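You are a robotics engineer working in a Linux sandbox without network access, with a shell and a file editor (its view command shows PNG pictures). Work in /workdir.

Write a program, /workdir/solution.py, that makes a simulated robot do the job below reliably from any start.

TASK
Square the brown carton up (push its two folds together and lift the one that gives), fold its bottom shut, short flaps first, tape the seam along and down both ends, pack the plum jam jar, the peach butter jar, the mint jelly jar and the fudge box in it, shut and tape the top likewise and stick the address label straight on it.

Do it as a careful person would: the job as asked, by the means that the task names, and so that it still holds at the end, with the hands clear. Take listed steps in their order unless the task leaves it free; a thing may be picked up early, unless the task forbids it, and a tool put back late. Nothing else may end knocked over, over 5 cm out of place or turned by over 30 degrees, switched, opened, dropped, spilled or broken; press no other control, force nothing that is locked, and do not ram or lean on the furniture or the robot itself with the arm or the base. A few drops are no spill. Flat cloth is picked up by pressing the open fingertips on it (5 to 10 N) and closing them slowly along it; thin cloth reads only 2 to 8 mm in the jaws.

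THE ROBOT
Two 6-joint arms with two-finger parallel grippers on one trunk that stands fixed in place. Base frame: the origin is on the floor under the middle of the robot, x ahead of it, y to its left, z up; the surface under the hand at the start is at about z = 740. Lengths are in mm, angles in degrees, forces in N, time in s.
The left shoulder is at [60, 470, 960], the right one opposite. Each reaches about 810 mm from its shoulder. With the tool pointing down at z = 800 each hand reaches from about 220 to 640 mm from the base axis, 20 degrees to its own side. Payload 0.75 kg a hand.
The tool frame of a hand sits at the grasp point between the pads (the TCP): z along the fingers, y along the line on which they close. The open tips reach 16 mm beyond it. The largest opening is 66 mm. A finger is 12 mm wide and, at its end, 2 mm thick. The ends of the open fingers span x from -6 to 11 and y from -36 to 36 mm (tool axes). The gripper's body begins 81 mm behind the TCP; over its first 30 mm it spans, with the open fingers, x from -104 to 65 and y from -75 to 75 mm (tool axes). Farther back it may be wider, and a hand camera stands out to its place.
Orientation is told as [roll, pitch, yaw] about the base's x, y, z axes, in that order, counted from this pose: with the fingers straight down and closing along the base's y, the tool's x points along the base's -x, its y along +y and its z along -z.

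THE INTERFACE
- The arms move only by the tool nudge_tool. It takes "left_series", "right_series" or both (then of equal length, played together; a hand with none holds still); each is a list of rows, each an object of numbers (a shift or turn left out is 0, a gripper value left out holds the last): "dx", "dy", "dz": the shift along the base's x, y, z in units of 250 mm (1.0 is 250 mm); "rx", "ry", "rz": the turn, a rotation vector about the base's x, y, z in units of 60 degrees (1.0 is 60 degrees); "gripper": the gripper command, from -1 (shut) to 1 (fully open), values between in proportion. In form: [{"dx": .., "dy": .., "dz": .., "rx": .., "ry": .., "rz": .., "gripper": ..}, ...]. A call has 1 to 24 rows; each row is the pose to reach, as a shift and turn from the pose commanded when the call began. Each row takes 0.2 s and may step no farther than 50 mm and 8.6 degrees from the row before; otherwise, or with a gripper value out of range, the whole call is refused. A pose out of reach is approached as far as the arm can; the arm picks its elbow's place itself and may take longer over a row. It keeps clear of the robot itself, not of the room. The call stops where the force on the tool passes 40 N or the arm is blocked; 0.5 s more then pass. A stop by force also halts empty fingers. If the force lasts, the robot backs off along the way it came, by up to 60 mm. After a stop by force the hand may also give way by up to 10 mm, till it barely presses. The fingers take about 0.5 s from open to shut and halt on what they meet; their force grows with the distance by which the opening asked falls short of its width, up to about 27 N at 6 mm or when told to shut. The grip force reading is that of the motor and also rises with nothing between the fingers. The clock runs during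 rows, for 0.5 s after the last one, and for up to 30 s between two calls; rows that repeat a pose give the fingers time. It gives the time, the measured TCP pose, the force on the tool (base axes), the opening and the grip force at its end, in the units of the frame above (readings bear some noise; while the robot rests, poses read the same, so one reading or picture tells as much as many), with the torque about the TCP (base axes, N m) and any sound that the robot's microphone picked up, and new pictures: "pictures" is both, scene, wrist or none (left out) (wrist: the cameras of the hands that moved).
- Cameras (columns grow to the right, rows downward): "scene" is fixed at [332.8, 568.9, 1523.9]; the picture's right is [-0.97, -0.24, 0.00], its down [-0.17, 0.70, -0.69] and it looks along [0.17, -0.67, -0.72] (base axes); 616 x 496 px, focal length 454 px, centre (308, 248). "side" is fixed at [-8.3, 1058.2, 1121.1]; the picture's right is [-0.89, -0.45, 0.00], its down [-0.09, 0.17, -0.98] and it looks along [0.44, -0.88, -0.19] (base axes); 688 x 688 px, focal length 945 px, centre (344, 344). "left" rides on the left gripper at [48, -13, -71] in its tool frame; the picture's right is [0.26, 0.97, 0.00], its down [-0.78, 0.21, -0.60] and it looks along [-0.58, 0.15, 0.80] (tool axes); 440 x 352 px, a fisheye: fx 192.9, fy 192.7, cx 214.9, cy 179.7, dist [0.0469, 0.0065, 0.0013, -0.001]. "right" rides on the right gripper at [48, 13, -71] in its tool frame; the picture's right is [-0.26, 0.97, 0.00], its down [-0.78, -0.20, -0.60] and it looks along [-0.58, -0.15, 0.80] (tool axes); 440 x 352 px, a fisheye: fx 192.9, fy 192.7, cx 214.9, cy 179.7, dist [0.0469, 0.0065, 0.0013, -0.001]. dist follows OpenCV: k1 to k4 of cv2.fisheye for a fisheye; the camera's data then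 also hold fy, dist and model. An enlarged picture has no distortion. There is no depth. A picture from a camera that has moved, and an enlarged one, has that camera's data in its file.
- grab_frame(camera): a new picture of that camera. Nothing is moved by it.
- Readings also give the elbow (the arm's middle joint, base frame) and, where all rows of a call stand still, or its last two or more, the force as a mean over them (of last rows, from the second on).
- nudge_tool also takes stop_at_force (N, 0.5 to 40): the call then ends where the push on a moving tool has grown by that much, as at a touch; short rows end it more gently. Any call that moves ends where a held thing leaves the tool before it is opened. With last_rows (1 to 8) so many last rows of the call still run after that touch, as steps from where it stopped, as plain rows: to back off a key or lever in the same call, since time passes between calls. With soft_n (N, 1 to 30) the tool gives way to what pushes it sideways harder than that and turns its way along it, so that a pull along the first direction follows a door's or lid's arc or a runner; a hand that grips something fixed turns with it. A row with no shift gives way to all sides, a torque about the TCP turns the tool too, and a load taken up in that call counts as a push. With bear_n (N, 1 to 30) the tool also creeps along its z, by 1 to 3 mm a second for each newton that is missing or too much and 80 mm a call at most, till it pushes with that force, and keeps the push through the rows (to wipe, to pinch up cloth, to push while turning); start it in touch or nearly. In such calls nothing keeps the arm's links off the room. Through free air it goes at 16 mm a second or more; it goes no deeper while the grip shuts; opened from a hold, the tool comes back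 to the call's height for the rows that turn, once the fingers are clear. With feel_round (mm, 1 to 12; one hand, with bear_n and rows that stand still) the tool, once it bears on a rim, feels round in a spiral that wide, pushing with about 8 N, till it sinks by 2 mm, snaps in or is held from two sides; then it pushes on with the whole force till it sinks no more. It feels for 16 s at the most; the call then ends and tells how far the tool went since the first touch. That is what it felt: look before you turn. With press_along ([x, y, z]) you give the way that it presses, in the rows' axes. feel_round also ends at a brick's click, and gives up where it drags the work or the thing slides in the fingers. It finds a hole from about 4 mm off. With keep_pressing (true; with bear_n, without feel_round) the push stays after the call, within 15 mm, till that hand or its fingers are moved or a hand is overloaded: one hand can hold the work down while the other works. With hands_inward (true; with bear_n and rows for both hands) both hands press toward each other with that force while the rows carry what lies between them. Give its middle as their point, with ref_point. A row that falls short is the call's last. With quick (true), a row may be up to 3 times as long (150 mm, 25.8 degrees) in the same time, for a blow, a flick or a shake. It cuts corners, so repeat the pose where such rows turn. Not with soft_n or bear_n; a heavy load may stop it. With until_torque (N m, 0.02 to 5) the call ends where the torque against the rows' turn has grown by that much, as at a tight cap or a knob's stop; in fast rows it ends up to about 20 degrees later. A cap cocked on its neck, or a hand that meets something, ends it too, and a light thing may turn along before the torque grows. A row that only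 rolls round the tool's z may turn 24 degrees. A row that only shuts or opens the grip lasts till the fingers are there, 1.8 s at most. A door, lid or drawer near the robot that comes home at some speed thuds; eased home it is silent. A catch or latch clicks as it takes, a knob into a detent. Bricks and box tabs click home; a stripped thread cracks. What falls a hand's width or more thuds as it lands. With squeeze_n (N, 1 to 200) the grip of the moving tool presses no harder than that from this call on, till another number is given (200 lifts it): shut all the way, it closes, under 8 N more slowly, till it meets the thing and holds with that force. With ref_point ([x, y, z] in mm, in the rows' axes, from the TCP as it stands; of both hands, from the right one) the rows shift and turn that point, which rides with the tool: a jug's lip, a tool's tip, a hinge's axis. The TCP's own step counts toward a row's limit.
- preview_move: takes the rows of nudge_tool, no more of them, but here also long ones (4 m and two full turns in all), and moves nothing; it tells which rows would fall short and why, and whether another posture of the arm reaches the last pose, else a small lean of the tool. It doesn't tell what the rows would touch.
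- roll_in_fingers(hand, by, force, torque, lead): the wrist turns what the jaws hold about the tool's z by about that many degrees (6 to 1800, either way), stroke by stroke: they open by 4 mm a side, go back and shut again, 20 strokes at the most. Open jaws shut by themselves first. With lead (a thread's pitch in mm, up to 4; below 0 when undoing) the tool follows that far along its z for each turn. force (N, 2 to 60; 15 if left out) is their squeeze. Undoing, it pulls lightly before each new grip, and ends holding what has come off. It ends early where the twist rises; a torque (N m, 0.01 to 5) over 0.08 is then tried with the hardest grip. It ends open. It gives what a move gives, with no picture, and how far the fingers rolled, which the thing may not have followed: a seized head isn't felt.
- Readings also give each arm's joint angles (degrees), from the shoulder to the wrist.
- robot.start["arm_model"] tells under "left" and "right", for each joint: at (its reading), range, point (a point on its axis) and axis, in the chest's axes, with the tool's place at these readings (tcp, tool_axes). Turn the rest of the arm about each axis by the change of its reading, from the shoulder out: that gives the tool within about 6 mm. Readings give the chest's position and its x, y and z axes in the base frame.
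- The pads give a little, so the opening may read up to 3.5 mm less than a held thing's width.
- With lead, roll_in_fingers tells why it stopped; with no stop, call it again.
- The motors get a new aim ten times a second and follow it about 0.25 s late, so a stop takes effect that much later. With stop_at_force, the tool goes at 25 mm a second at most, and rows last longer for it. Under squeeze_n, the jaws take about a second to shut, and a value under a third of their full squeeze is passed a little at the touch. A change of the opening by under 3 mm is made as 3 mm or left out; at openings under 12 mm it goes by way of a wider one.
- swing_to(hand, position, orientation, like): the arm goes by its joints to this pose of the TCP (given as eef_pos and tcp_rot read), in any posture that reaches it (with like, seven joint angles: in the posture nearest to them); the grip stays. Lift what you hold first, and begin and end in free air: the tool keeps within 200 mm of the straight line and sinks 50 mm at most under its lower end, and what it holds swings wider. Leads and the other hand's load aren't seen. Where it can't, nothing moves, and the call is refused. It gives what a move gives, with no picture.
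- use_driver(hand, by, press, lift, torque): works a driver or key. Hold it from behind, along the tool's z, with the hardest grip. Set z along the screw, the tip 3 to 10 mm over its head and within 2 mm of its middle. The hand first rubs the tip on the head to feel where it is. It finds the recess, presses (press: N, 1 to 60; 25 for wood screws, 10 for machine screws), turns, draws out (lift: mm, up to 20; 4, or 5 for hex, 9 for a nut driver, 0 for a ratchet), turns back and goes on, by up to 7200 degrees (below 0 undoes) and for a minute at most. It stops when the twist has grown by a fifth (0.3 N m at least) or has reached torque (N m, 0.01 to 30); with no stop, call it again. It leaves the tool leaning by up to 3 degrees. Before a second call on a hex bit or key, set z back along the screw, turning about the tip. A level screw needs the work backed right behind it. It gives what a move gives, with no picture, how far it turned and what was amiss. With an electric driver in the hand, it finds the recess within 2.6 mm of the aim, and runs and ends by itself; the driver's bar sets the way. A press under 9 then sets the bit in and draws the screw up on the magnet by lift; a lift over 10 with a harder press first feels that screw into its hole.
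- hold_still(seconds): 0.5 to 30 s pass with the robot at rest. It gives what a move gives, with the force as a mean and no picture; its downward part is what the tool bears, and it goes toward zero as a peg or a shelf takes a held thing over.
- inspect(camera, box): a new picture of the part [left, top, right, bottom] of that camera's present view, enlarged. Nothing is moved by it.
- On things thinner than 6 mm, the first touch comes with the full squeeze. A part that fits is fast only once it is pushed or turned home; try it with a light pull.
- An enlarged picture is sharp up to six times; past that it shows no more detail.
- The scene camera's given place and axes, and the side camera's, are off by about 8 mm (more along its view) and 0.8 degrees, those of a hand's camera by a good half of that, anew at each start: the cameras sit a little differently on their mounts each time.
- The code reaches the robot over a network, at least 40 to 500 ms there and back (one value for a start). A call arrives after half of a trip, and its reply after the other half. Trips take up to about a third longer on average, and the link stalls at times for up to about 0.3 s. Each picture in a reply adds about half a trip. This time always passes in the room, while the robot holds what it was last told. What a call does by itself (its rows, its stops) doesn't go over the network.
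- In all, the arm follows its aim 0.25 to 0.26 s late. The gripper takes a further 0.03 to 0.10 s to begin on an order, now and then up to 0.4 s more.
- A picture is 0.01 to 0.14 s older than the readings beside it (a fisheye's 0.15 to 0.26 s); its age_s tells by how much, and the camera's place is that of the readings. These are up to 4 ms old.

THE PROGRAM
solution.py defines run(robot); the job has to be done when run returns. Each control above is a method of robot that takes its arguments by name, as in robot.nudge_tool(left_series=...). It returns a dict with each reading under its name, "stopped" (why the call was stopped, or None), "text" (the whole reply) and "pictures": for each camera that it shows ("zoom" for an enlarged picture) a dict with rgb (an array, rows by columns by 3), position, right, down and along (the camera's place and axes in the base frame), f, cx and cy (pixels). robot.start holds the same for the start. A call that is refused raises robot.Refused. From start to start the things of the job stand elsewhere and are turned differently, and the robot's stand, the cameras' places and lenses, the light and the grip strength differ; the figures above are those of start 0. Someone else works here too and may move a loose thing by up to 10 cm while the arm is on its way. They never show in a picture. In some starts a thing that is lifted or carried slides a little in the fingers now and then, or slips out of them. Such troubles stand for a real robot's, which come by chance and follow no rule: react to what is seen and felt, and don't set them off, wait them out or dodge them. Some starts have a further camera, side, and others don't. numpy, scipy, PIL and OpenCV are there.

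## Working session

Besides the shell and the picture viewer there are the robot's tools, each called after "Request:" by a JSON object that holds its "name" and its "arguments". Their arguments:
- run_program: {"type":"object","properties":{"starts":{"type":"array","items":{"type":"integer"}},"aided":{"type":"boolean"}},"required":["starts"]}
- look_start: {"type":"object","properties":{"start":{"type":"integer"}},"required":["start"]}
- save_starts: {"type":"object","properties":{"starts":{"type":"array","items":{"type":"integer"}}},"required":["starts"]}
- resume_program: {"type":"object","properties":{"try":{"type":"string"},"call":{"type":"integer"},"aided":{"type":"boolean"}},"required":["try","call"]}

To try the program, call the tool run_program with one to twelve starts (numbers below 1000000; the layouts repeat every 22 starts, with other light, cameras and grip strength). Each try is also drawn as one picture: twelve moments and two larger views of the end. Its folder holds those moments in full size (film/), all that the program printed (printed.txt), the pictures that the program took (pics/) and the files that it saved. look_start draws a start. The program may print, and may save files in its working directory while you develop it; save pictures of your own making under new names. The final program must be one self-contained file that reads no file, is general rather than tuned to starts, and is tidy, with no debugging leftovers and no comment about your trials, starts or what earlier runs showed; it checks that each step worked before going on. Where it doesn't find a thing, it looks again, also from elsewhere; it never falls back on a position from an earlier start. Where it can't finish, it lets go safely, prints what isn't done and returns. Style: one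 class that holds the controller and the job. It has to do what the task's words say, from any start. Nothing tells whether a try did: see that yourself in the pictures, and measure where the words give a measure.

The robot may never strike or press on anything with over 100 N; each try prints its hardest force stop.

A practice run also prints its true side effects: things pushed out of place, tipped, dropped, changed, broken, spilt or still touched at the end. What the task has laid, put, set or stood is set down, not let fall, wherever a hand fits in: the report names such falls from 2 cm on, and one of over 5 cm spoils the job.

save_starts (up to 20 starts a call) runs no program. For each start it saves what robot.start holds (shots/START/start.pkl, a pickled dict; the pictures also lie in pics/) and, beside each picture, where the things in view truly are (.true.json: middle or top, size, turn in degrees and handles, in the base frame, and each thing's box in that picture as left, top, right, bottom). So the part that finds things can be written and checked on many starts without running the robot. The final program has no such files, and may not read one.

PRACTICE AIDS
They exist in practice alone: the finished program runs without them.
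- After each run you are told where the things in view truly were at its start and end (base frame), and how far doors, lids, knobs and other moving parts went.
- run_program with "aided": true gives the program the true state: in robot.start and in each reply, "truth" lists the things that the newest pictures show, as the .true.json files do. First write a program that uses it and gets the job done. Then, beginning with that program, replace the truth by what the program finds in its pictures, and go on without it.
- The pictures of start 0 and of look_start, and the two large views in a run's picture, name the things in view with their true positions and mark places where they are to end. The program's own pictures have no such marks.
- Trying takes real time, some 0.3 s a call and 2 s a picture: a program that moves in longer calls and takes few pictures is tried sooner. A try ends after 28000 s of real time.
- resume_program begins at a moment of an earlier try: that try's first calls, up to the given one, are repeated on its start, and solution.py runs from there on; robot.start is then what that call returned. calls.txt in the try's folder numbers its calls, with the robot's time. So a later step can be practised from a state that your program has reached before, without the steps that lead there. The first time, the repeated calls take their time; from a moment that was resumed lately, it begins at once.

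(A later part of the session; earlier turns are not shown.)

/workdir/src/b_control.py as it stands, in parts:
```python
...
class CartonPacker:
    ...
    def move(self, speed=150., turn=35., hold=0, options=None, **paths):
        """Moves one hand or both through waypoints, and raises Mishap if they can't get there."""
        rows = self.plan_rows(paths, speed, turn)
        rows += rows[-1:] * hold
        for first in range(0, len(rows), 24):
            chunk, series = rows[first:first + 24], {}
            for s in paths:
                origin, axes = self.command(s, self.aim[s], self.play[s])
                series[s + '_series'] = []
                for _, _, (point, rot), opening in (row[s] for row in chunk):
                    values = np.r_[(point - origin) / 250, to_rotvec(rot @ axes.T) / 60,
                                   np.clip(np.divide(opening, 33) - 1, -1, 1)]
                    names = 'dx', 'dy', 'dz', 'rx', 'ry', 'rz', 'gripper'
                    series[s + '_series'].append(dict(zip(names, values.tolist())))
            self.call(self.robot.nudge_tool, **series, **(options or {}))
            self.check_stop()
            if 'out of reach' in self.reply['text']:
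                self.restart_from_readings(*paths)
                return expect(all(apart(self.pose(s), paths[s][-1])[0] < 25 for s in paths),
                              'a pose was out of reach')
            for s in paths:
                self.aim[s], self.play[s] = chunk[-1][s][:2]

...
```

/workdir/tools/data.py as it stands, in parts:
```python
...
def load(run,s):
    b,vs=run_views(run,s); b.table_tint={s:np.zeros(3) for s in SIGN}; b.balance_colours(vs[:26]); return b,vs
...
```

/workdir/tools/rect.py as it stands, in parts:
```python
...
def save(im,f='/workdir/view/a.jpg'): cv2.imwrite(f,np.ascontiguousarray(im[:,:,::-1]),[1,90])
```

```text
start 182: the program ran to its end; ended at 1056 s after 689 calls; force stops 0; side effects: none; picture: runs/089_start182/film.png
truly, at the start (base frame, mm): brown carton middle [415.0, 132.0, 742.0], turned -90.0 degrees; plum jam jar middle [279.0, 447.0, 773.0], turned -25.0 degrees; brown carton inside top [373.0, 132.0, 816.0], turned -90.0 degrees; peach butter jar middle [630.0, 157.0, 773.0], turned 79.0 degrees; mint jelly jar middle [593.0, -56.0, 773.0], turned 69.0 degrees; fudge box middle [501.0, -423.0, 760.0], turned -166.0 degrees; address label middle [365.0, 430.0, 815.0], turned -90.0 degrees; brown carton left bottom flap middle [334.0, 160.0, 748.0], turned to 0.0 degrees (shut 90.0, open 0.0); brown carton left wall middle [415.0, 160.0, 748.0], turned to 2.0 degrees (shut 90.0, open 0.0); brown carton front bottom flap middle [330.0, 132.0, 742.0], turned to 0.0 degrees (shut 90.0, open 0.0); label feeder middle [391.0, 430.0, 777.0], turned -90.0 degrees; brown carton left top flap middle [496.0, 160.0, 748.0], turned to 0.0 degrees (shut 90.0, open 0.0); brown carton front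 top flap middle [500.0, 132.0, 742.0], turned to 0.0 degrees (shut 90.0, open 0.0); brown carton back bottom flap middle [330.0, -12.0, 751.0], turned to 0.0 degrees (shut 90.0, open 0.0); brown carton back wall middle [415.0, -12.0, 751.0], turned to 178.0 degrees (shut 90.0, open 0.0); brown carton right bottom flap middle [334.0, -40.0, 744.0], turned to -0.0 degrees (shut 90.0, open 0.0)
truly, at the end (base frame, mm): brown carton middle [381.0, -78.0, 790.0], turned 153.0 degrees; plum jam jar middle [346.0, -16.0, 780.0], turned 176.0 degrees; brown carton inside top [415.0, -12.0, 748.0], turned 153.0 degrees; peach butter jar middle [448.0, -67.0, 780.0], turned -8.0 degrees; mint jelly jar middle [374.0, 49.0, 780.0], turned 133.0 degrees; fudge box middle [427.0, 9.0, 765.0], turned -117.0 degrees; address label middle [423.0, 17.0, 840.0], turned -116.0 degrees; brown carton right top flap middle [354.0, 20.0, 834.0], turned to 89.9 degrees (shut 90.0, open 0.0); brown carton front top flap middle [398.0, -45.0, 838.0], turned to 90.2 degrees (shut 90.0, open 0.0); brown carton back top flap middle [426.0, 25.0, 838.0], turned to 90.2 degrees (shut 90.0, open 0.0); brown carton left top flap middle [469.0, -41.0, 834.0], turned to 89.9 degrees (shut 90.0, open 0.0); brown carton right wall middle [321.0, 36.0, 790.0], turned to 87.3 degrees (shut 90.0, open 0.0); brown carton back wall middle [442.0, 58.0, 790.0], turned to 92.7 degrees (shut 90.0, open 0.0); red tape gun middle [449.0, -210.0, 769.0], turned -4.0 degrees; brown carton left wall middle [503.0, -56.0, 790.0], turned to 87.3 degrees (shut 90.0, open 0.0); brown carton front bottom flap middle [398.0, -45.0, 742.0], turned to 90.0 degrees (shut 90.0, open 0.0)
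truly, parts that move: brown carton left bottom flap turns from 90 (shut) to 0 (open) degrees: 0 at the start, -0.5 to 172 on the way, 89.7 at the end; brown carton left wall turns from 90 (shut) to 0 (open) degrees: 2 at the start, 2 to 135 on the way, 87.3 at the end; brown carton front bottom flap turns from 90 (shut) to 0 (open) degrees: 0 at the start, 0 to 91.3 on the way, 90 at the end; brown carton left top flap turns from 90 (shut) to 0 (open) degrees: 0 at the start, -0.3 to 94.2 on the way, 89.9 at the end; brown carton front top flap turns from 90 (shut) to 0 (open) degrees: 0 at the start, -1.5 to 90.3 on the way, 90.2 at the end; brown carton back bottom flap turns from 90 (shut) to 0 (open) degrees: 0 at the start, -0.5 to 90.6 on the way, 90 at the end; brown carton back wall turns from 90 (shut) to 0 (open) degrees: 178 at the start, 45 to 178 on the way, 92.7 at the end; brown carton right bottom flap turns from 90 (shut) to 0 (open) degrees: -0 at the start, -1 to 168.5 on the way, 89.7 at the end
The carton is packed, taped and labelled.

start 183: the program ran to its end; ended at 926 s after 590 calls; force stops 1, the hardest at 40 N; side effects: none; picture: runs/089_start183/film.png
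truly, at the start (base frame, mm): brown carton middle [453.0, 36.0, 742.0], turned -100.0 degrees; plum jam jar middle [508.0, 362.0, 773.0], turned -164.0 degrees; brown carton inside top [412.0, 43.0, 816.0], turned -100.0 degrees; peach butter jar middle [283.0, 252.0, 773.0], turned 31.0 degrees; mint jelly jar middle [405.0, -509.0, 773.0], turned -80.0 degrees; fudge box middle [529.0, -451.0, 760.0], turned 39.0 degrees; address label middle [365.0, 330.0, 815.0], turned -90.0 degrees; brown carton back bottom flap middle [344.0, -92.0, 751.0], turned to 0.0 degrees (shut 90.0, open 0.0); brown carton back wall middle [428.0, -107.0, 751.0], turned to 178.0 degrees (shut 90.0, open 0.0); brown carton left bottom flap middle [378.0, 78.0, 748.0], turned to 0.0 degrees (shut 90.0, open 0.0); brown carton front bottom flap middle [370.0, 51.0, 742.0], turned to 0.0 degrees (shut 90.0, open 0.0); brown carton back top flap middle [512.0, -121.0, 751.0], turned to 0.0 degrees (shut 90.0, open 0.0); brown carton left wall middle [458.0, 63.0, 748.0], turned to 2.0 degrees (shut 90.0, open 0.0); label feeder middle [391.0, 330.0, 777.0], turned -90.0 degrees; red tape gun middle [439.0, -313.0, 769.0], turned 6.0 degrees; brown carton front top flap middle [537.0, 21.0, 742.0], turned to 0.0 degrees (shut 90.0, open 0.0)
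truly, at the end (base frame, mm): brown carton middle [372.0, 93.0, 861.0], turned -29.0 degrees; plum jam jar middle [508.0, 362.0, 773.0], turned -164.0 degrees; brown carton inside top [408.0, 158.0, 904.0], turned -29.0 degrees; peach butter jar middle [596.0, 445.0, 773.0], turned -14.0 degrees; mint jelly jar middle [405.0, -509.0, 773.0], turned -80.0 degrees; fudge box middle [529.0, -451.0, 760.0], turned 39.0 degrees; address label middle [365.0, 330.0, 815.0], turned -90.0 degrees; brown carton back bottom flap middle [436.0, 194.0, 932.0], turned to 53.0 degrees (shut 90.0, open 0.0); brown carton left bottom flap middle [353.0, 187.0, 897.0], turned to 104.4 degrees (shut 90.0, open 0.0); brown carton front bottom flap middle [387.0, 119.0, 931.0], turned to 53.7 degrees (shut 90.0, open 0.0); brown carton back wall middle [450.0, 220.0, 861.0], turned to 92.7 degrees (shut 90.0, open 0.0); brown carton left wall middle [323.0, 206.0, 861.0], turned to 87.3 degrees (shut 90.0, open 0.0); brown carton right bottom flap middle [469.0, 126.0, 901.0], turned to 97.1 degrees (shut 90.0, open 0.0); brown carton right wall middle [500.0, 107.0, 861.0], turned to 87.3 degrees (shut 90.0, open 0.0); brown carton back top flap middle [450.0, 220.0, 776.0], turned to 0.4 degrees (shut 90.0, open 0.0); label feeder middle [391.0, 330.0, 777.0], turned -90.0 degrees
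truly, parts that move: brown carton back bottom flap turns from 90 (shut) to 0 (open) degrees: 0 at the start, -0.2 to 90.5 on the way, 53 at the end; brown carton back wall turns from 90 (shut) to 0 (open) degrees: 178 at the start, 45 to 178 on the way, 92.7 at the end; brown carton left bottom flap turns from 90 (shut) to 0 (open) degrees: 0 at the start, -0.2 to 172 on the way, 104.4 at the end; brown carton front bottom flap turns from 90 (shut) to 0 (open) degrees: 0 at the start, 0 to 91.1 on the way, 53.7 at the end; brown carton back top flap turns from 90 (shut) to 0 (open) degrees: 0 at the start, -0.4 to 3.5 on the way, 0.4 at the end; brown carton left wall turns from 90 (shut) to 0 (open) degrees: 2 at the start, 2 to 135 on the way, 87.3 at the end; brown carton front top flap turns from 90 (shut) to 0 (open) degrees: 0 at the start, -0.4 to 2.4 on the way, 0.8 at the end; brown carton left top flap turns from 90 (shut) to 0 (open) degrees: 0 at the start, 0 to 0 on the way, 0 at the end
Stopped, as a pose was out of reach. Not done: shut and tape the bottom; tip the carton on its end; turn it upright; pack the plum jam jar; pack the peach butter jar; pack the mint jelly jar; pack the fudge box; shut and tape the top; stick the label on

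start 184: the program ran to its end; ended at 917 s after 587 calls; force stops 0; side effects: none; picture: runs/089_start184/film.png
truly, at the start (base frame, mm): brown carton middle [386.0, 99.0, 742.0], turned -85.0 degrees; plum jam jar middle [620.0, -123.0, 773.0], turned -42.0 degrees; brown carton inside top [344.0, 95.0, 816.0], turned -85.0 degrees; peach butter jar middle [642.0, 270.0, 773.0], turned 167.0 degrees; mint jelly jar middle [545.0, -446.0, 773.0], turned 100.0 degrees; fudge box middle [741.0, -407.0, 760.0], turned -13.0 degrees; address label middle [432.0, 367.0, 815.0], turned -122.0 degrees; red tape gun middle [439.0, -313.0, 769.0], turned 6.0 degrees; brown carton back wall middle [399.0, -46.0, 751.0], turned to 178.0 degrees (shut 90.0, open 0.0); brown carton right bottom flap middle [320.0, -80.0, 744.0], turned to -0.0 degrees (shut 90.0, open 0.0); brown carton back top flap middle [483.0, -38.0, 751.0], turned to 0.0 degrees (shut 90.0, open 0.0); brown carton back bottom flap middle [314.0, -53.0, 751.0], turned to 0.0 degrees (shut 90.0, open 0.0); brown carton left bottom flap middle [302.0, 119.0, 748.0], turned to 0.0 degrees (shut 90.0, open 0.0); brown carton front bottom flap middle [301.0, 91.0, 742.0], turned to 0.0 degrees (shut 90.0, open 0.0); brown carton left wall middle [383.0, 126.0, 748.0], turned to 2.0 degrees (shut 90.0, open 0.0); brown carton left top flap middle [464.0, 133.0, 748.0], turned to 0.0 degrees (shut 90.0, open 0.0)
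truly, at the end (base frame, mm): brown carton middle [376.0, -76.0, 790.0], turned 155.0 degrees; plum jam jar middle [367.0, 55.0, 780.0], turned 35.0 degrees; brown carton inside top [407.0, -9.0, 748.0], turned 155.0 degrees; peach butter jar middle [335.0, -17.0, 780.0], turned 23.0 degrees; mint jelly jar middle [485.0, 2.0, 780.0], turned 94.0 degrees; fudge box middle [417.0, 10.0, 763.0], turned 66.0 degrees; address label middle [415.0, 18.0, 840.0], turned -114.0 degrees; brown carton right top flap middle [346.0, 20.0, 834.0], turned to 89.9 degrees (shut 90.0, open 0.0); brown carton front top flap middle [391.0, -43.0, 838.0], turned to 90.2 degrees (shut 90.0, open 0.0); brown carton back top flap middle [419.0, 27.0, 838.0], turned to 90.2 degrees (shut 90.0, open 0.0); brown carton right wall middle [313.0, 35.0, 790.0], turned to 88.5 degrees (shut 90.0, open 0.0); brown carton left top flap middle [464.0, -36.0, 834.0], turned to 89.9 degrees (shut 90.0, open 0.0); brown carton back wall middle [435.0, 60.0, 790.0], turned to 91.5 degrees (shut 90.0, open 0.0); brown carton left wall middle [498.0, -50.0, 790.0], turned to 88.5 degrees (shut 90.0, open 0.0); brown carton front bottom flap middle [391.0, -43.0, 742.0], turned to 90.0 degrees (shut 90.0, open 0.0); brown carton back bottom flap middle [419.0, 27.0, 742.0], turned to 90.0 degrees (shut 90.0, open 0.0)
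truly, parts that move: brown carton back wall turns from 90 (shut) to 0 (open) degrees: 178 at the start, 45 to 178 on the way, 91.5 at the end; brown carton right bottom flap turns from 90 (shut) to 0 (open) degrees: -0 at the start, -0.8 to 166.4 on the way, 89.9 at the end; brown carton back top flap turns from 90 (shut) to 0 (open) degrees: 0 at the start, -0.9 to 90.5 on the way, 90.2 at the end; brown carton back bottom flap turns from 90 (shut) to 0 (open) degrees: 0 at the start, -0.4 to 90.7 on the way, 90 at the end; brown carton left bottom flap turns from 90 (shut) to 0 (open) degrees: 0 at the start, -0.1 to 172 on the way, 89.7 at the end; brown carton front bottom flap turns from 90 (shut) to 0 (open) degrees: 0 at the start, 0 to 91.2 on the way, 90 at the end; brown carton left wall turns from 90 (shut) to 0 (open) degrees: 2 at the start, 2 to 135 on the way, 88.5 at the end; brown carton left top flap turns from 90 (shut) to 0 (open) degrees: 0 at the start, 0 to 95 on the way, 89.9 at the end
The carton is packed, taped and labelled.

start 185: the program ran to its end; ended at 1222 s after 690 calls; force stops 0; side effects: none; picture: runs/089_start185/film.png
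truly, at the start (base frame, mm): brown carton middle [402.0, 13.0, 742.0], turned -82.0 degrees; plum jam jar middle [486.0, 439.0, 773.0], turned 29.0 degrees; brown carton inside top [360.0, 8.0, 816.0], turned -82.0 degrees; peach butter jar middle [504.0, 176.0, 773.0], turned 174.0 degrees; mint jelly jar middle [561.0, -446.0, 773.0], turned -170.0 degrees; fudge box middle [661.0, -170.0, 760.0], turned 172.0 degrees; address label middle [500.0, 290.0, 815.0], turned -65.0 degrees; brown carton back bottom flap middle [337.0, -142.0, 751.0], turned to 0.0 degrees (shut 90.0, open 0.0); brown carton back wall middle [421.0, -131.0, 751.0], turned to 178.0 degrees (shut 90.0, open 0.0); brown carton right bottom flap middle [344.0, -169.0, 744.0], turned to -0.0 degrees (shut 90.0, open 0.0); brown carton front bottom flap middle [318.0, 2.0, 742.0], turned to 0.0 degrees (shut 90.0, open 0.0); brown carton right wall middle [425.0, -158.0, 744.0], turned to 2.0 degrees (shut 90.0, open 0.0); brown carton left bottom flap middle [318.0, 30.0, 748.0], turned to 0.0 degrees (shut 90.0, open 0.0); brown carton left wall middle [398.0, 40.0, 748.0], turned to 2.0 degrees (shut 90.0, open 0.0); brown carton back top flap middle [505.0, -119.0, 751.0], turned to 0.0 degrees (shut 90.0, open 0.0); brown carton front top flap middle [486.0, 24.0, 742.0], turned to 0.0 degrees (shut 90.0, open 0.0)
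truly, at the end (base frame, mm): brown carton middle [384.0, -82.0, 790.0], turned 153.0 degrees; plum jam jar middle [342.0, -22.0, 780.0], turned -85.0 degrees; brown carton inside top [418.0, -16.0, 748.0], turned 153.0 degrees; peach butter jar middle [453.0, -75.0, 780.0], turned 59.0 degrees; mint jelly jar middle [379.0, 45.0, 780.0], turned -96.0 degrees; fudge box middle [433.0, 4.0, 765.0], turned -116.0 degrees; address label middle [428.0, 6.0, 840.0], turned -116.0 degrees; brown carton right top flap middle [359.0, 16.0, 834.0], turned to 89.8 degrees (shut 90.0, open 0.0); brown carton front top flap middle [401.0, -49.0, 838.0], turned to 90.1 degrees (shut 90.0, open 0.0); brown carton back top flap middle [432.0, 20.0, 838.0], turned to 89.7 degrees (shut 90.0, open 0.0); brown carton left top flap middle [474.0, -45.0, 834.0], turned to 89.8 degrees (shut 90.0, open 0.0); brown carton right wall middle [326.0, 32.0, 790.0], turned to 88.2 degrees (shut 90.0, open 0.0); brown carton back wall middle [448.0, 52.0, 790.0], turned to 91.8 degrees (shut 90.0, open 0.0); brown carton left wall middle [507.0, -61.0, 790.0], turned to 88.2 degrees (shut 90.0, open 0.0); brown carton right bottom flap middle [359.0, 16.0, 745.0], turned to 89.7 degrees (shut 90.0, open 0.0); brown carton front bottom flap middle [401.0, -49.0, 742.0], turned to 90.0 degrees (shut 90.0, open 0.0)
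truly, parts that move: brown carton back bottom flap turns from 90 (shut) to 0 (open) degrees: 0 at the start, -0.3 to 90.5 on the way, 90 at the end; brown carton back wall turns from 90 (shut) to 0 (open) degrees: 178 at the start, 45 to 178 on the way, 91.8 at the end; brown carton right bottom flap turns from 90 (shut) to 0 (open) degrees: -0 at the start, -0.9 to 169.7 on the way, 89.7 at the end; brown carton front bottom flap turns from 90 (shut) to 0 (open) degrees: 0 at the start, 0 to 90.7 on the way, 90 at the end; brown carton right wall turns from 90 (shut) to 0 (open) degrees: 2 at the start, 2 to 135 on the way, 88.2 at the end; brown carton left bottom flap turns from 90 (shut) to 0 (open) degrees: 0 at the start, -1 to 159.6 on the way, 89.7 at the end; brown carton left wall turns from 90 (shut) to 0 (open) degrees: 2 at the start, 2 to 135 on the way, 88.2 at the end; brown carton back top flap turns from 90 (shut) to 0 (open) degrees: 0 at the start, -1.5 to 90.6 on the way, 89.7 at the end
The carton is packed, taped and labelled.

start 186: the program ran to its end; ended at 1046 s after 651 calls; force stops 0; side effects: none; picture: runs/089_start186/film.png
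truly, at the start (base frame, mm): brown carton middle [425.0, 117.0, 742.0], turned -95.0 degrees; plum jam jar middle [531.0, 321.0, 773.0], turned 68.0 degrees; brown carton inside top [383.0, 120.0, 816.0], turned -95.0 degrees; peach butter jar middle [379.0, 308.0, 773.0], turned -78.0 degrees; mint jelly jar middle [706.0, -194.0, 773.0], turned -50.0 degrees; fudge box middle [404.0, -459.0, 760.0], turned 36.0 degrees; address label middle [384.0, 447.0, 815.0], turned -103.0 degrees; brown carton back bottom flap middle [329.0, -21.0, 751.0], turned to 0.0 degrees (shut 90.0, open 0.0); brown carton back wall middle [414.0, -28.0, 751.0], turned to 178.0 degrees (shut 90.0, open 0.0); brown carton back top flap middle [498.0, -35.0, 751.0], turned to 0.0 degrees (shut 90.0, open 0.0); red tape gun middle [439.0, -213.0, 769.0], turned 6.0 degrees; label feeder middle [409.0, 441.0, 777.0], turned -103.0 degrees; brown carton front bottom flap middle [341.0, 124.0, 742.0], turned to 0.0 degrees (shut 90.0, open 0.0); brown carton left bottom flap middle [347.0, 151.0, 748.0], turned to 0.0 degrees (shut 90.0, open 0.0); brown carton left wall middle [428.0, 144.0, 748.0], turned to 2.0 degrees (shut 90.0, open 0.0); brown carton front top flap middle [510.0, 110.0, 742.0], turned to 0.0 degrees (shut 90.0, open 0.0)
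truly, at the end (base frame, mm): brown carton middle [379.0, -68.0, 790.0], turned 155.0 degrees; plum jam jar middle [341.0, -11.0, 780.0], turned -109.0 degrees; brown carton inside top [411.0, -1.0, 748.0], turned 155.0 degrees; peach butter jar middle [451.0, -57.0, 780.0], turned 169.0 degrees; mint jelly jar middle [368.0, 64.0, 780.0], turned 44.0 degrees; fudge box middle [425.0, 22.0, 765.0], turned -113.0 degrees; address label middle [422.0, 28.0, 840.0], turned -116.0 degrees; brown carton right top flap middle [351.0, 29.0, 834.0], turned to 89.8 degrees (shut 90.0, open 0.0); brown carton front top flap middle [395.0, -34.0, 838.0], turned to 90.2 degrees (shut 90.0, open 0.0); brown carton back top flap middle [424.0, 35.0, 838.0], turned to 90.0 degrees (shut 90.0, open 0.0); brown carton right wall middle [317.0, 44.0, 790.0], turned to 88.6 degrees (shut 90.0, open 0.0); brown carton left top flap middle [468.0, -28.0, 834.0], turned to 89.8 degrees (shut 90.0, open 0.0); brown carton back wall middle [440.0, 68.0, 790.0], turned to 91.4 degrees (shut 90.0, open 0.0); red tape gun middle [445.0, -210.0, 769.0], turned 1.0 degrees; brown carton left wall middle [502.0, -43.0, 790.0], turned to 88.6 degrees (shut 90.0, open 0.0); brown carton front bottom flap middle [395.0, -34.0, 742.0], turned to 90.0 degrees (shut 90.0, open 0.0)
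truly, parts that move: brown carton back bottom flap turns from 90 (shut) to 0 (open) degrees: 0 at the start, -0.2 to 90.2 on the way, 90 at the end; brown carton back wall turns from 90 (shut) to 0 (open) degrees: 178 at the start, 45 to 178 on the way, 91.4 at the end; brown carton back top flap turns from 90 (shut) to 0 (open) degrees: 0 at the start, -2.5 to 90.6 on the way, 90 at the end; brown carton front bottom flap turns from 90 (shut) to 0 (open) degrees: 0 at the start, 0 to 90.9 on the way, 90 at the end; brown carton left bottom flap turns from 90 (shut) to 0 (open) degrees: 0 at the start, -0.3 to 160.7 on the way, 89.7 at the end; brown carton left wall turns from 90 (shut) to 0 (open) degrees: 2 at the start, 2 to 135 on the way, 88.6 at the end; brown carton front top flap turns from 90 (shut) to 0 (open) degrees: 0 at the start, -0.3 to 90.4 on the way, 90.2 at the end; brown carton left top flap turns from 90 (shut) to 0 (open) degrees: 0 at the start, 0 to 96.1 on the way, 89.8 at the end
The carton is packed, taped and labelled.

start 187: the program ran to its end; ended at 1210 s after 650 calls; force stops 0; side effects: none; picture: runs/089_start187/film.png
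truly, at the start (base frame, mm): brown carton middle [384.0, 72.0, 742.0], turned -79.0 degrees; plum jam jar middle [597.0, 365.0, 773.0], turned -34.0 degrees; brown carton inside top [343.0, 65.0, 816.0], turned -79.0 degrees; peach butter jar middle [431.0, 476.0, 773.0], turned -103.0 degrees; mint jelly jar middle [459.0, -510.0, 773.0], turned 74.0 degrees; fudge box middle [681.0, -314.0, 760.0], turned 71.0 degrees; address label middle [359.0, 278.0, 815.0], turned -85.0 degrees; label feeder middle [385.0, 280.0, 777.0], turned -85.0 degrees; brown carton left top flap middle [459.0, 115.0, 748.0], turned to 0.0 degrees (shut 90.0, open 0.0); brown carton left wall middle [379.0, 100.0, 748.0], turned to 2.0 degrees (shut 90.0, open 0.0); brown carton front top flap middle [468.0, 88.0, 742.0], turned to 0.0 degrees (shut 90.0, open 0.0); brown carton left bottom flap middle [299.0, 85.0, 748.0], turned to 0.0 degrees (shut 90.0, open 0.0); brown carton front bottom flap middle [301.0, 57.0, 742.0], turned to 0.0 degrees (shut 90.0, open 0.0); brown carton back top flap middle [494.0, -54.0, 751.0], turned to 0.0 degrees (shut 90.0, open 0.0); brown carton back wall middle [411.0, -70.0, 751.0], turned to 178.0 degrees (shut 90.0, open 0.0); brown carton back bottom flap middle [327.0, -86.0, 751.0], turned to 0.0 degrees (shut 90.0, open 0.0)
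truly, at the end (base frame, mm): brown carton middle [371.0, -71.0, 790.0], turned 156.0 degrees; plum jam jar middle [331.0, -15.0, 780.0], turned -164.0 degrees; brown carton inside top [401.0, -3.0, 748.0], turned 156.0 degrees; peach butter jar middle [442.0, -63.0, 780.0], turned 126.0 degrees; mint jelly jar middle [362.0, 55.0, 780.0], turned -115.0 degrees; fudge box middle [416.0, 18.0, 765.0], turned 66.0 degrees; address label middle [412.0, 23.0, 840.0], turned -114.0 degrees; brown carton right top flap middle [341.0, 24.0, 834.0], turned to 89.8 degrees (shut 90.0, open 0.0); brown carton front top flap middle [386.0, -38.0, 838.0], turned to 90.1 degrees (shut 90.0, open 0.0); brown carton back top flap middle [415.0, 31.0, 838.0], turned to 89.8 degrees (shut 90.0, open 0.0); brown carton right wall middle [308.0, 39.0, 790.0], turned to 89.3 degrees (shut 90.0, open 0.0); brown carton left top flap middle [460.0, -30.0, 834.0], turned to 89.8 degrees (shut 90.0, open 0.0); brown carton back wall middle [430.0, 65.0, 790.0], turned to 90.7 degrees (shut 90.0, open 0.0); label feeder middle [385.0, 280.0, 777.0], turned -85.0 degrees; brown carton left wall middle [494.0, -44.0, 790.0], turned to 89.3 degrees (shut 90.0, open 0.0); brown carton back bottom flap middle [415.0, 31.0, 742.0], turned to 90.0 degrees (shut 90.0, open 0.0)
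truly, parts that move: brown carton left top flap turns from 90 (shut) to 0 (open) degrees: 0 at the start, 0 to 94.5 on the way, 89.8 at the end; brown carton left wall turns from 90 (shut) to 0 (open) degrees: 2 at the start, 2 to 135 on the way, 89.3 at the end; brown carton front top flap turns from 90 (shut) to 0 (open) degrees: 0 at the start, -0.9 to 90.3 on the way, 90.1 at the end; brown carton left bottom flap turns from 90 (shut) to 0 (open) degrees: 0 at the start, -0.1 to 161.6 on the way, 89.7 at the end; brown carton front bottom flap turns from 90 (shut) to 0 (open) degrees: 0 at the start, 0 to 91.2 on the way, 90 at the end; brown carton back top flap turns from 90 (shut) to 0 (open) degrees: 0 at the start, -0.1 to 90.6 on the way, 89.8 at the end; brown carton back wall turns from 90 (shut) to 0 (open) degrees: 178 at the start, 45 to 178 on the way, 90.7 at the end; brown carton back bottom flap turns from 90 (shut) to 0 (open) degrees: 0 at the start, -0.2 to 90.6 on the way, 90 at the end
The carton is packed, taped and labelled.
```

```bash
cd /workdir; ls runs/089_start183 runs/089_start183/film; ls runs/089_start183/pics | wc -l; head -5 runs/089_start183/calls.txt; grep -n -i "stop\|refus\|reach" runs/089_start183/calls.txt | head -20
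```

```text
runs/089_start183:
calls.txt
film
film.png
pics
printed.txt
solution.py

runs/089_start183/film:
00_0s.png
01_38s.png
02_61s.png
03_98s.png
04_171s.png
05_216s.png
06_309s.png
07_383s.png
08_533s.png
09_736s.png
10_817s.png
11_926s.png
214
1 1.8 s swing_to
2 3.7 s swing_to
3 6.0 s swing_to
4 7.1 s hold_still
5 7.2 s grab_frame
```

View /workdir/runs/089_start183/film.png

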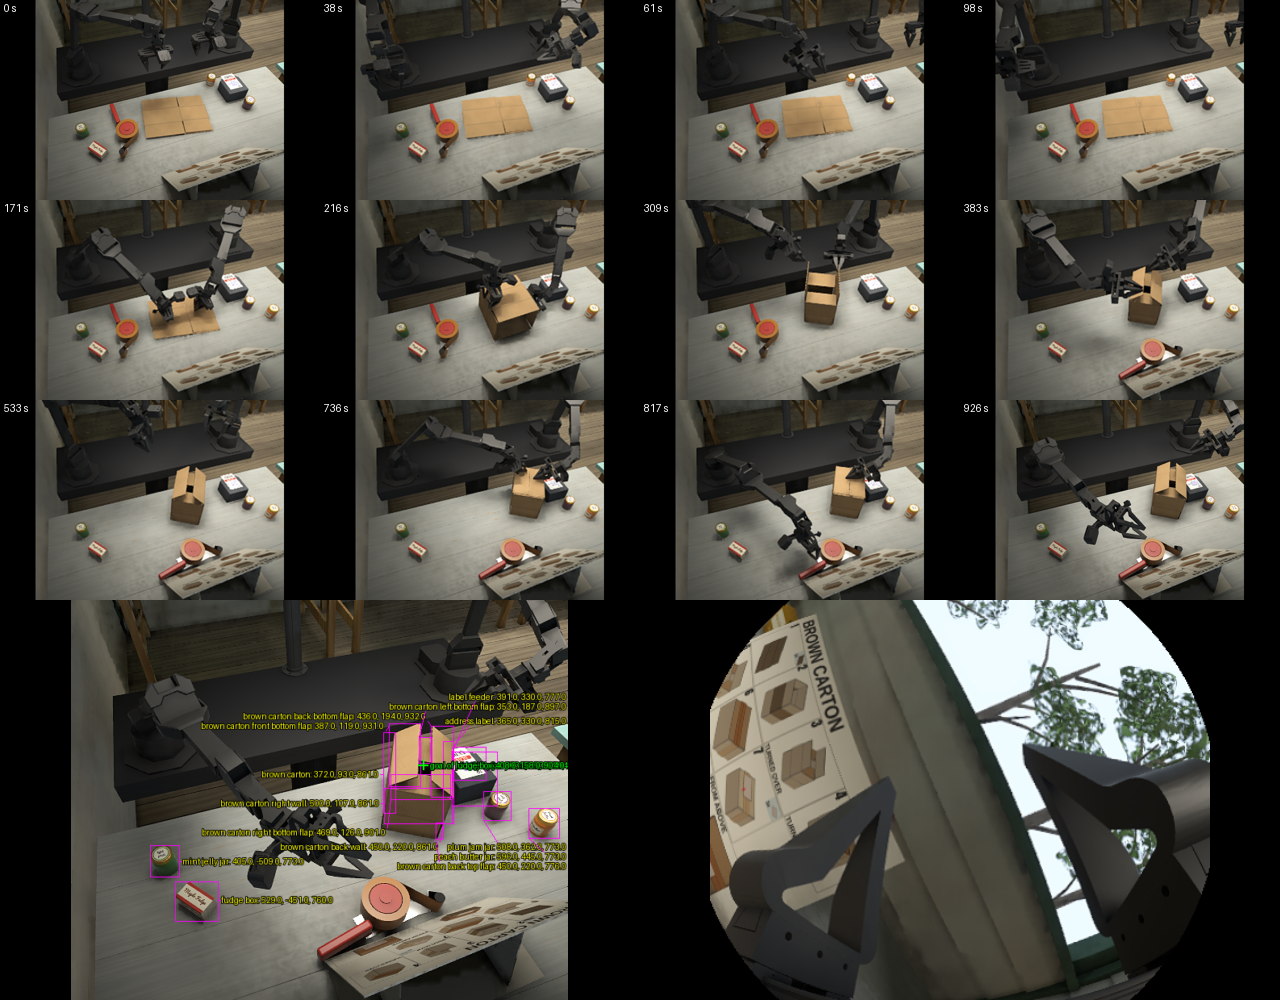

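```bash
cd /workdir && awk '$2>300 && $2<440' runs/089_start183/calls.txt | tr '\n' ';' | sed 's/ s /:/g; s/nudge_tool/n/g; s/hold_still/h/g; s/grab_frame/G/g; s/swing_to/S/g'; echo; ls runs/089_start183/pics | head -150 | tr '\n' ' '; cat pv; cat tools/mont.py
```

```text
197 302.4:n;198 303.3:S;199 304.1:n;200 305.2:h;201 305.4:G;202 308.8:S;203 310.0:n;204 314.1:n;205 318.1:n;206 320.6:n;207 321.9:n;208 323.5:n;209 326.9:S;210 329.5:n;211 332.5:n;212 334.3:n;213 336.9:S;214 338.0:n;215 339.1:h;216 339.3:G;217 344.2:S;218 345.5:n;219 346.6:h;220 346.8:G;221 348.7:n;222 349.8:h;223 350.0:G;224 351.5:n;225 352.4:n;226 354.0:n;227 355.4:n;228 360.9:n;229 363.3:n;230 368.8:n;231 370.2:n;232 371.4:h;233 371.5:G;234 374.2:n;235 375.1:n;236 376.5:n;237 377.9:n;238 379.6:n;239 380.4:n;240 381.9:n;241 383.1:n;242 384.4:n;243 386.4:S;244 389.6:S;245 390.9:n;246 392.0:h;247 392.1:G;248 393.3:h;249 393.4:G;250 397.0:S;251 398.2:n;252 401.0:S;253 402.3:n;254 403.1:n;255 407.4:n;256 410.6:n;257 412.5:n;258 415.2:S;259 416.2:n;260 417.3:h;261 417.4:G;262 422.3:S;263 423.6:n;264 424.7:h;265 424.8:G;266 426.4:n;267 430.5:S;268 431.7:n;269 432.8:h;270 432.9:G;271 436.0:S;272 437.3:n;273 438.4:h;274 438.5:G;
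000_left.json 000_left.png 000_right.json 000_right.png 000_scene.json 000_scene.png 000_side.json 000_side.png 006_left.json 006_left.png 009_left.json 009_left.png 013_left.json 013_left.png 016_left.json 016_left.png 020_left.json 020_left.png 023_left.json 023_left.png 027_left.json 027_left.png 031_left.json 031_left.png 034_left.json 034_left.png 038_left.json 038_left.png 041_left.json 041_left.png 045_left.json 045_left.png 048_left.json 048_left.png 052_left.json 052_left.png 056_right.json 056_right.png 059_right.json 059_right.png 063_right.json 063_right.png 066_right.json 066_right.png 070_right.json 070_right.png 073_right.json 073_right.png 077_right.json 077_right.png 081_right.json 081_right.png 084_right.json 084_right.png 088_right.json 088_right.png 091_right.json 091_right.png 095_right.json 095_right.png 098_right.json 098_right.png 102_right.json 102_right.png 107_left.json 107_left.png 110_left.json 110_left.png 129_left.json 129_left.png 131_right.json 131_right.png 137_left.json 137_left.png 139_right.json 139_right.png 152_left.json 152_left.png 155_right.json 155_right.png 182_left.json 182_left.png 184_right.json 184_right.png 201_left.json 201_left.png 203_right.json 203_right.png 219_left.json 219_left.png 221_right.json 221_right.png 232_right.json 232_right.png 249_right.json 249_right.png 254_right.json 254_right.png 257_right.json 257_right.png 268_right.json 268_right.png 283_left.json 283_left.png 285_right.json 285_right.png 298_right.json 298_right.png 302_right.json 302_right.png 308_right.json 308_right.png 312_right.json 312_right.png 316_right.json 316_right.png 319_right.json 319_right.png 323_right.json 323_right.png 326_right.json 326_right.png 329_right.json 329_right.png 332_right.json 332_right.png 335_right.json 335_right.png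 338_right.json 338_right.png 341_right.json 341_right.png 345_right.json 345_right.png 348_right.json 348_right.png 351_right.json 351_right.png 354_right.json 354_right.png 357_right.json 357_right.png 360_right.json 360_right.png 364_right.json 364_right.png 368_right.json 368_right.png 385_left.json 385_left.png #!/bin/bash
# usage: ./pv run cols width [first last]: montage of the run's pictures to view/a.jpg
d=$(ls -d runs/$(printf %03d $1)*); f=$(ls $d/pics/*.png | grep -v /000_ | sed -n "${4:-1},${5:-99}p")
python3 tools/mont.py view/a.jpg $2 $3 $f
import sys
from PIL import Image, ImageDraw
def mont(files,out,cols=3,w=600):
    ims=[Image.open(f).convert('RGB') for f in files]
    ims=[m.resize((w,int(m.size[1]*w/m.size[0])),Image.LANCZOS) for m in ims]
    h=max(m.size[1] for m in ims); rows=(len(ims)+cols-1)//cols
    o=Image.new('RGB',(w*cols,h*rows))
    for i,m in enumerate(ims):
        ImageDraw.Draw(m).text((3,3),files[i].split('/')[-1],fill=(255,0,0))
        o.paste(m,((i%cols)*w,(i//cols)*h))
    o.save(out,quality=88)
if __name__=='__main__':
    mont(sys.argv[4:],sys.argv[1],int(sys.argv[2]),int(sys.argv[3]))
```

```bash
cd /workdir && d=runs/089_start183/pics; python3 tools/mont.py view/a.jpg 4 380 $d/249_right.png $d/254_right.png $d/257_right.png $d/268_right.png $d/283_left.png $d/285_right.png $d/298_right.png $d/302_right.png; ls runs/089_start183/film; sed -n 1,20p runs/089_start183/pics/268_right.json | head -c 900; python3 - <<'P'
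import json,glob,re
for n in (249,254,257,268,283,285):
    f=glob.glob('/workdir/runs/089_start183/pics/%03d_*.json'%n)[0]; j=json.load(open(f)); print(n,{k:j[k] for k in j if k in('position','along','time')})
P
```

```text
00_0s.png
01_38s.png
02_61s.png
03_98s.png
04_171s.png
05_216s.png
06_309s.png
07_383s.png
08_533s.png
09_736s.png
10_817s.png
11_926s.png
{"position": [529.7, -128.6, 1102.3], "right": [-0.8917, 0.3811, 0.2441], "down": [-0.1187, -0.7174, 0.6865], "along": [0.4368, 0.5831, 0.685], "f": 192.9, "cx": 214.9, "cy": 179.7, "fy": 192.7, "dist": [0.0469, 0.0065, 0.0013, -0.001], "model": "fisheye", "age_s": 0.203}249 {'position': [267.5, -202.6, 1175.6], 'along': [0.5679, 0.7004, -0.4324]}
254 {'position': [451.6, -368.9, 985.7], 'along': [-0.6818, 0.3299, -0.6529]}
257 {'position': [455.6, -373.3, 901.4], 'along': [-0.6735, 0.3351, -0.6589]}
268 {'position': [529.7, -128.6, 1102.3], 'along': [0.4368, 0.5831, 0.685]}
283 {'position': [274.0, 212.3, 1171.0], 'along': [0.5865, -0.673, -0.4505]}
285 {'position': [269.3, -202.5, 1176.9], 'along': [0.5689, 0.7024, -0.4278]}
```

View /workdir/view/a.jpg

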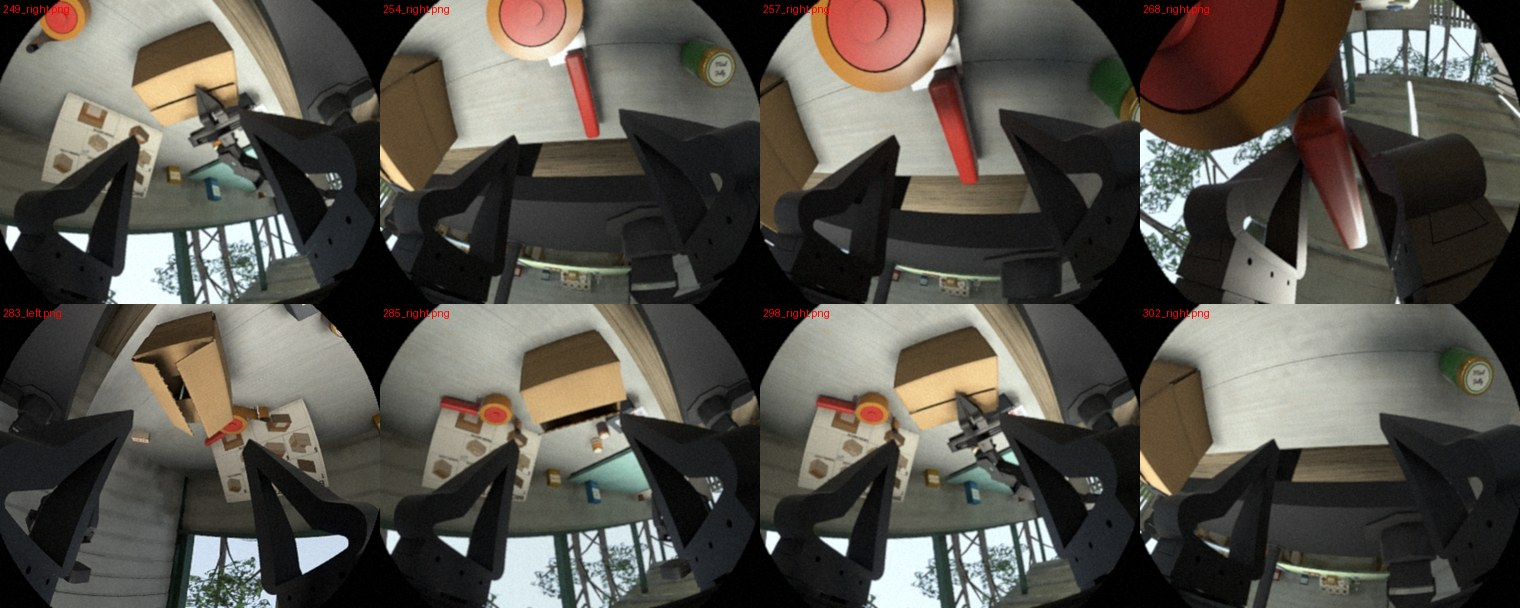

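```bash
cd /workdir && cat > tools/ends.py <<'P'
# usage: ends.py RUN : crops of the carton from the last scene frame and last hand views of each start
import sys,glob,json,numpy as np
from PIL import Image, ImageDraw
run=int(sys.argv[1]); ims=[]
for d in sorted(glob.glob('/workdir/runs/%03d_start*'%run),key=lambda d:int(d.split('start')[1])):
    if sys.argv[2:] and d.split('start')[1] not in sys.argv[2:]: continue
    t=Image.new('RGB',(510,170)); f=sorted(glob.glob(d+'/film/*.png'))[-1]
    def crop(f,p,half):
        j=json.load(open(f[:-3]+'json') if '/pics/' in f else open(d+'/pics/000_scene.json'))
        v=np.array(p)-j['position']; x,y,z=(v@np.array(j[k]) for k in('right','down','along')); r=np.hypot(x,y)
        if j.get('model')=='fisheye': th=np.arctan2(r,z); s=j['f']*th*(1+.047*th*th)/r; h=j['f']*half/np.linalg.norm(v)*1.05
        else: s=j['f']/z; h=j['f']*half/z
        m=Image.open(f).convert('RGB'); k=m.size[0]/(2*j['cx']) if j.get('model')!='fisheye' else 1
        u,w=(j['cx']+s*x)*k,(j['cy']+s*y)*k; h*=k
        return m.crop((int(u-h),int(w-h),int(u+h),int(w+h))).resize((170,170),Image.LANCZOS)
    t.paste(crop(f,(410,0,800),150),(0,0))
    for i,s in enumerate(('left','right')): t.paste(crop(sorted(glob.glob(d+'/pics/*_%s.png'%s))[-1],(410,0,800),150),(170*(i+1),0))
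    ImageDraw.Draw(t).text((3,3),d.split('start')[1],fill=(255,0,0)); ims.append(t)
o=Image.new('RGB',(1530,170*((len(ims)+2)//3)))
for i,m in enumerate(ims): o.paste(m,(i%3*510,i//3*170))
o.save('/workdir/view/a.jpg',quality=90)
P
python3 tools/ends.py 89
```

```text
(no output)
```

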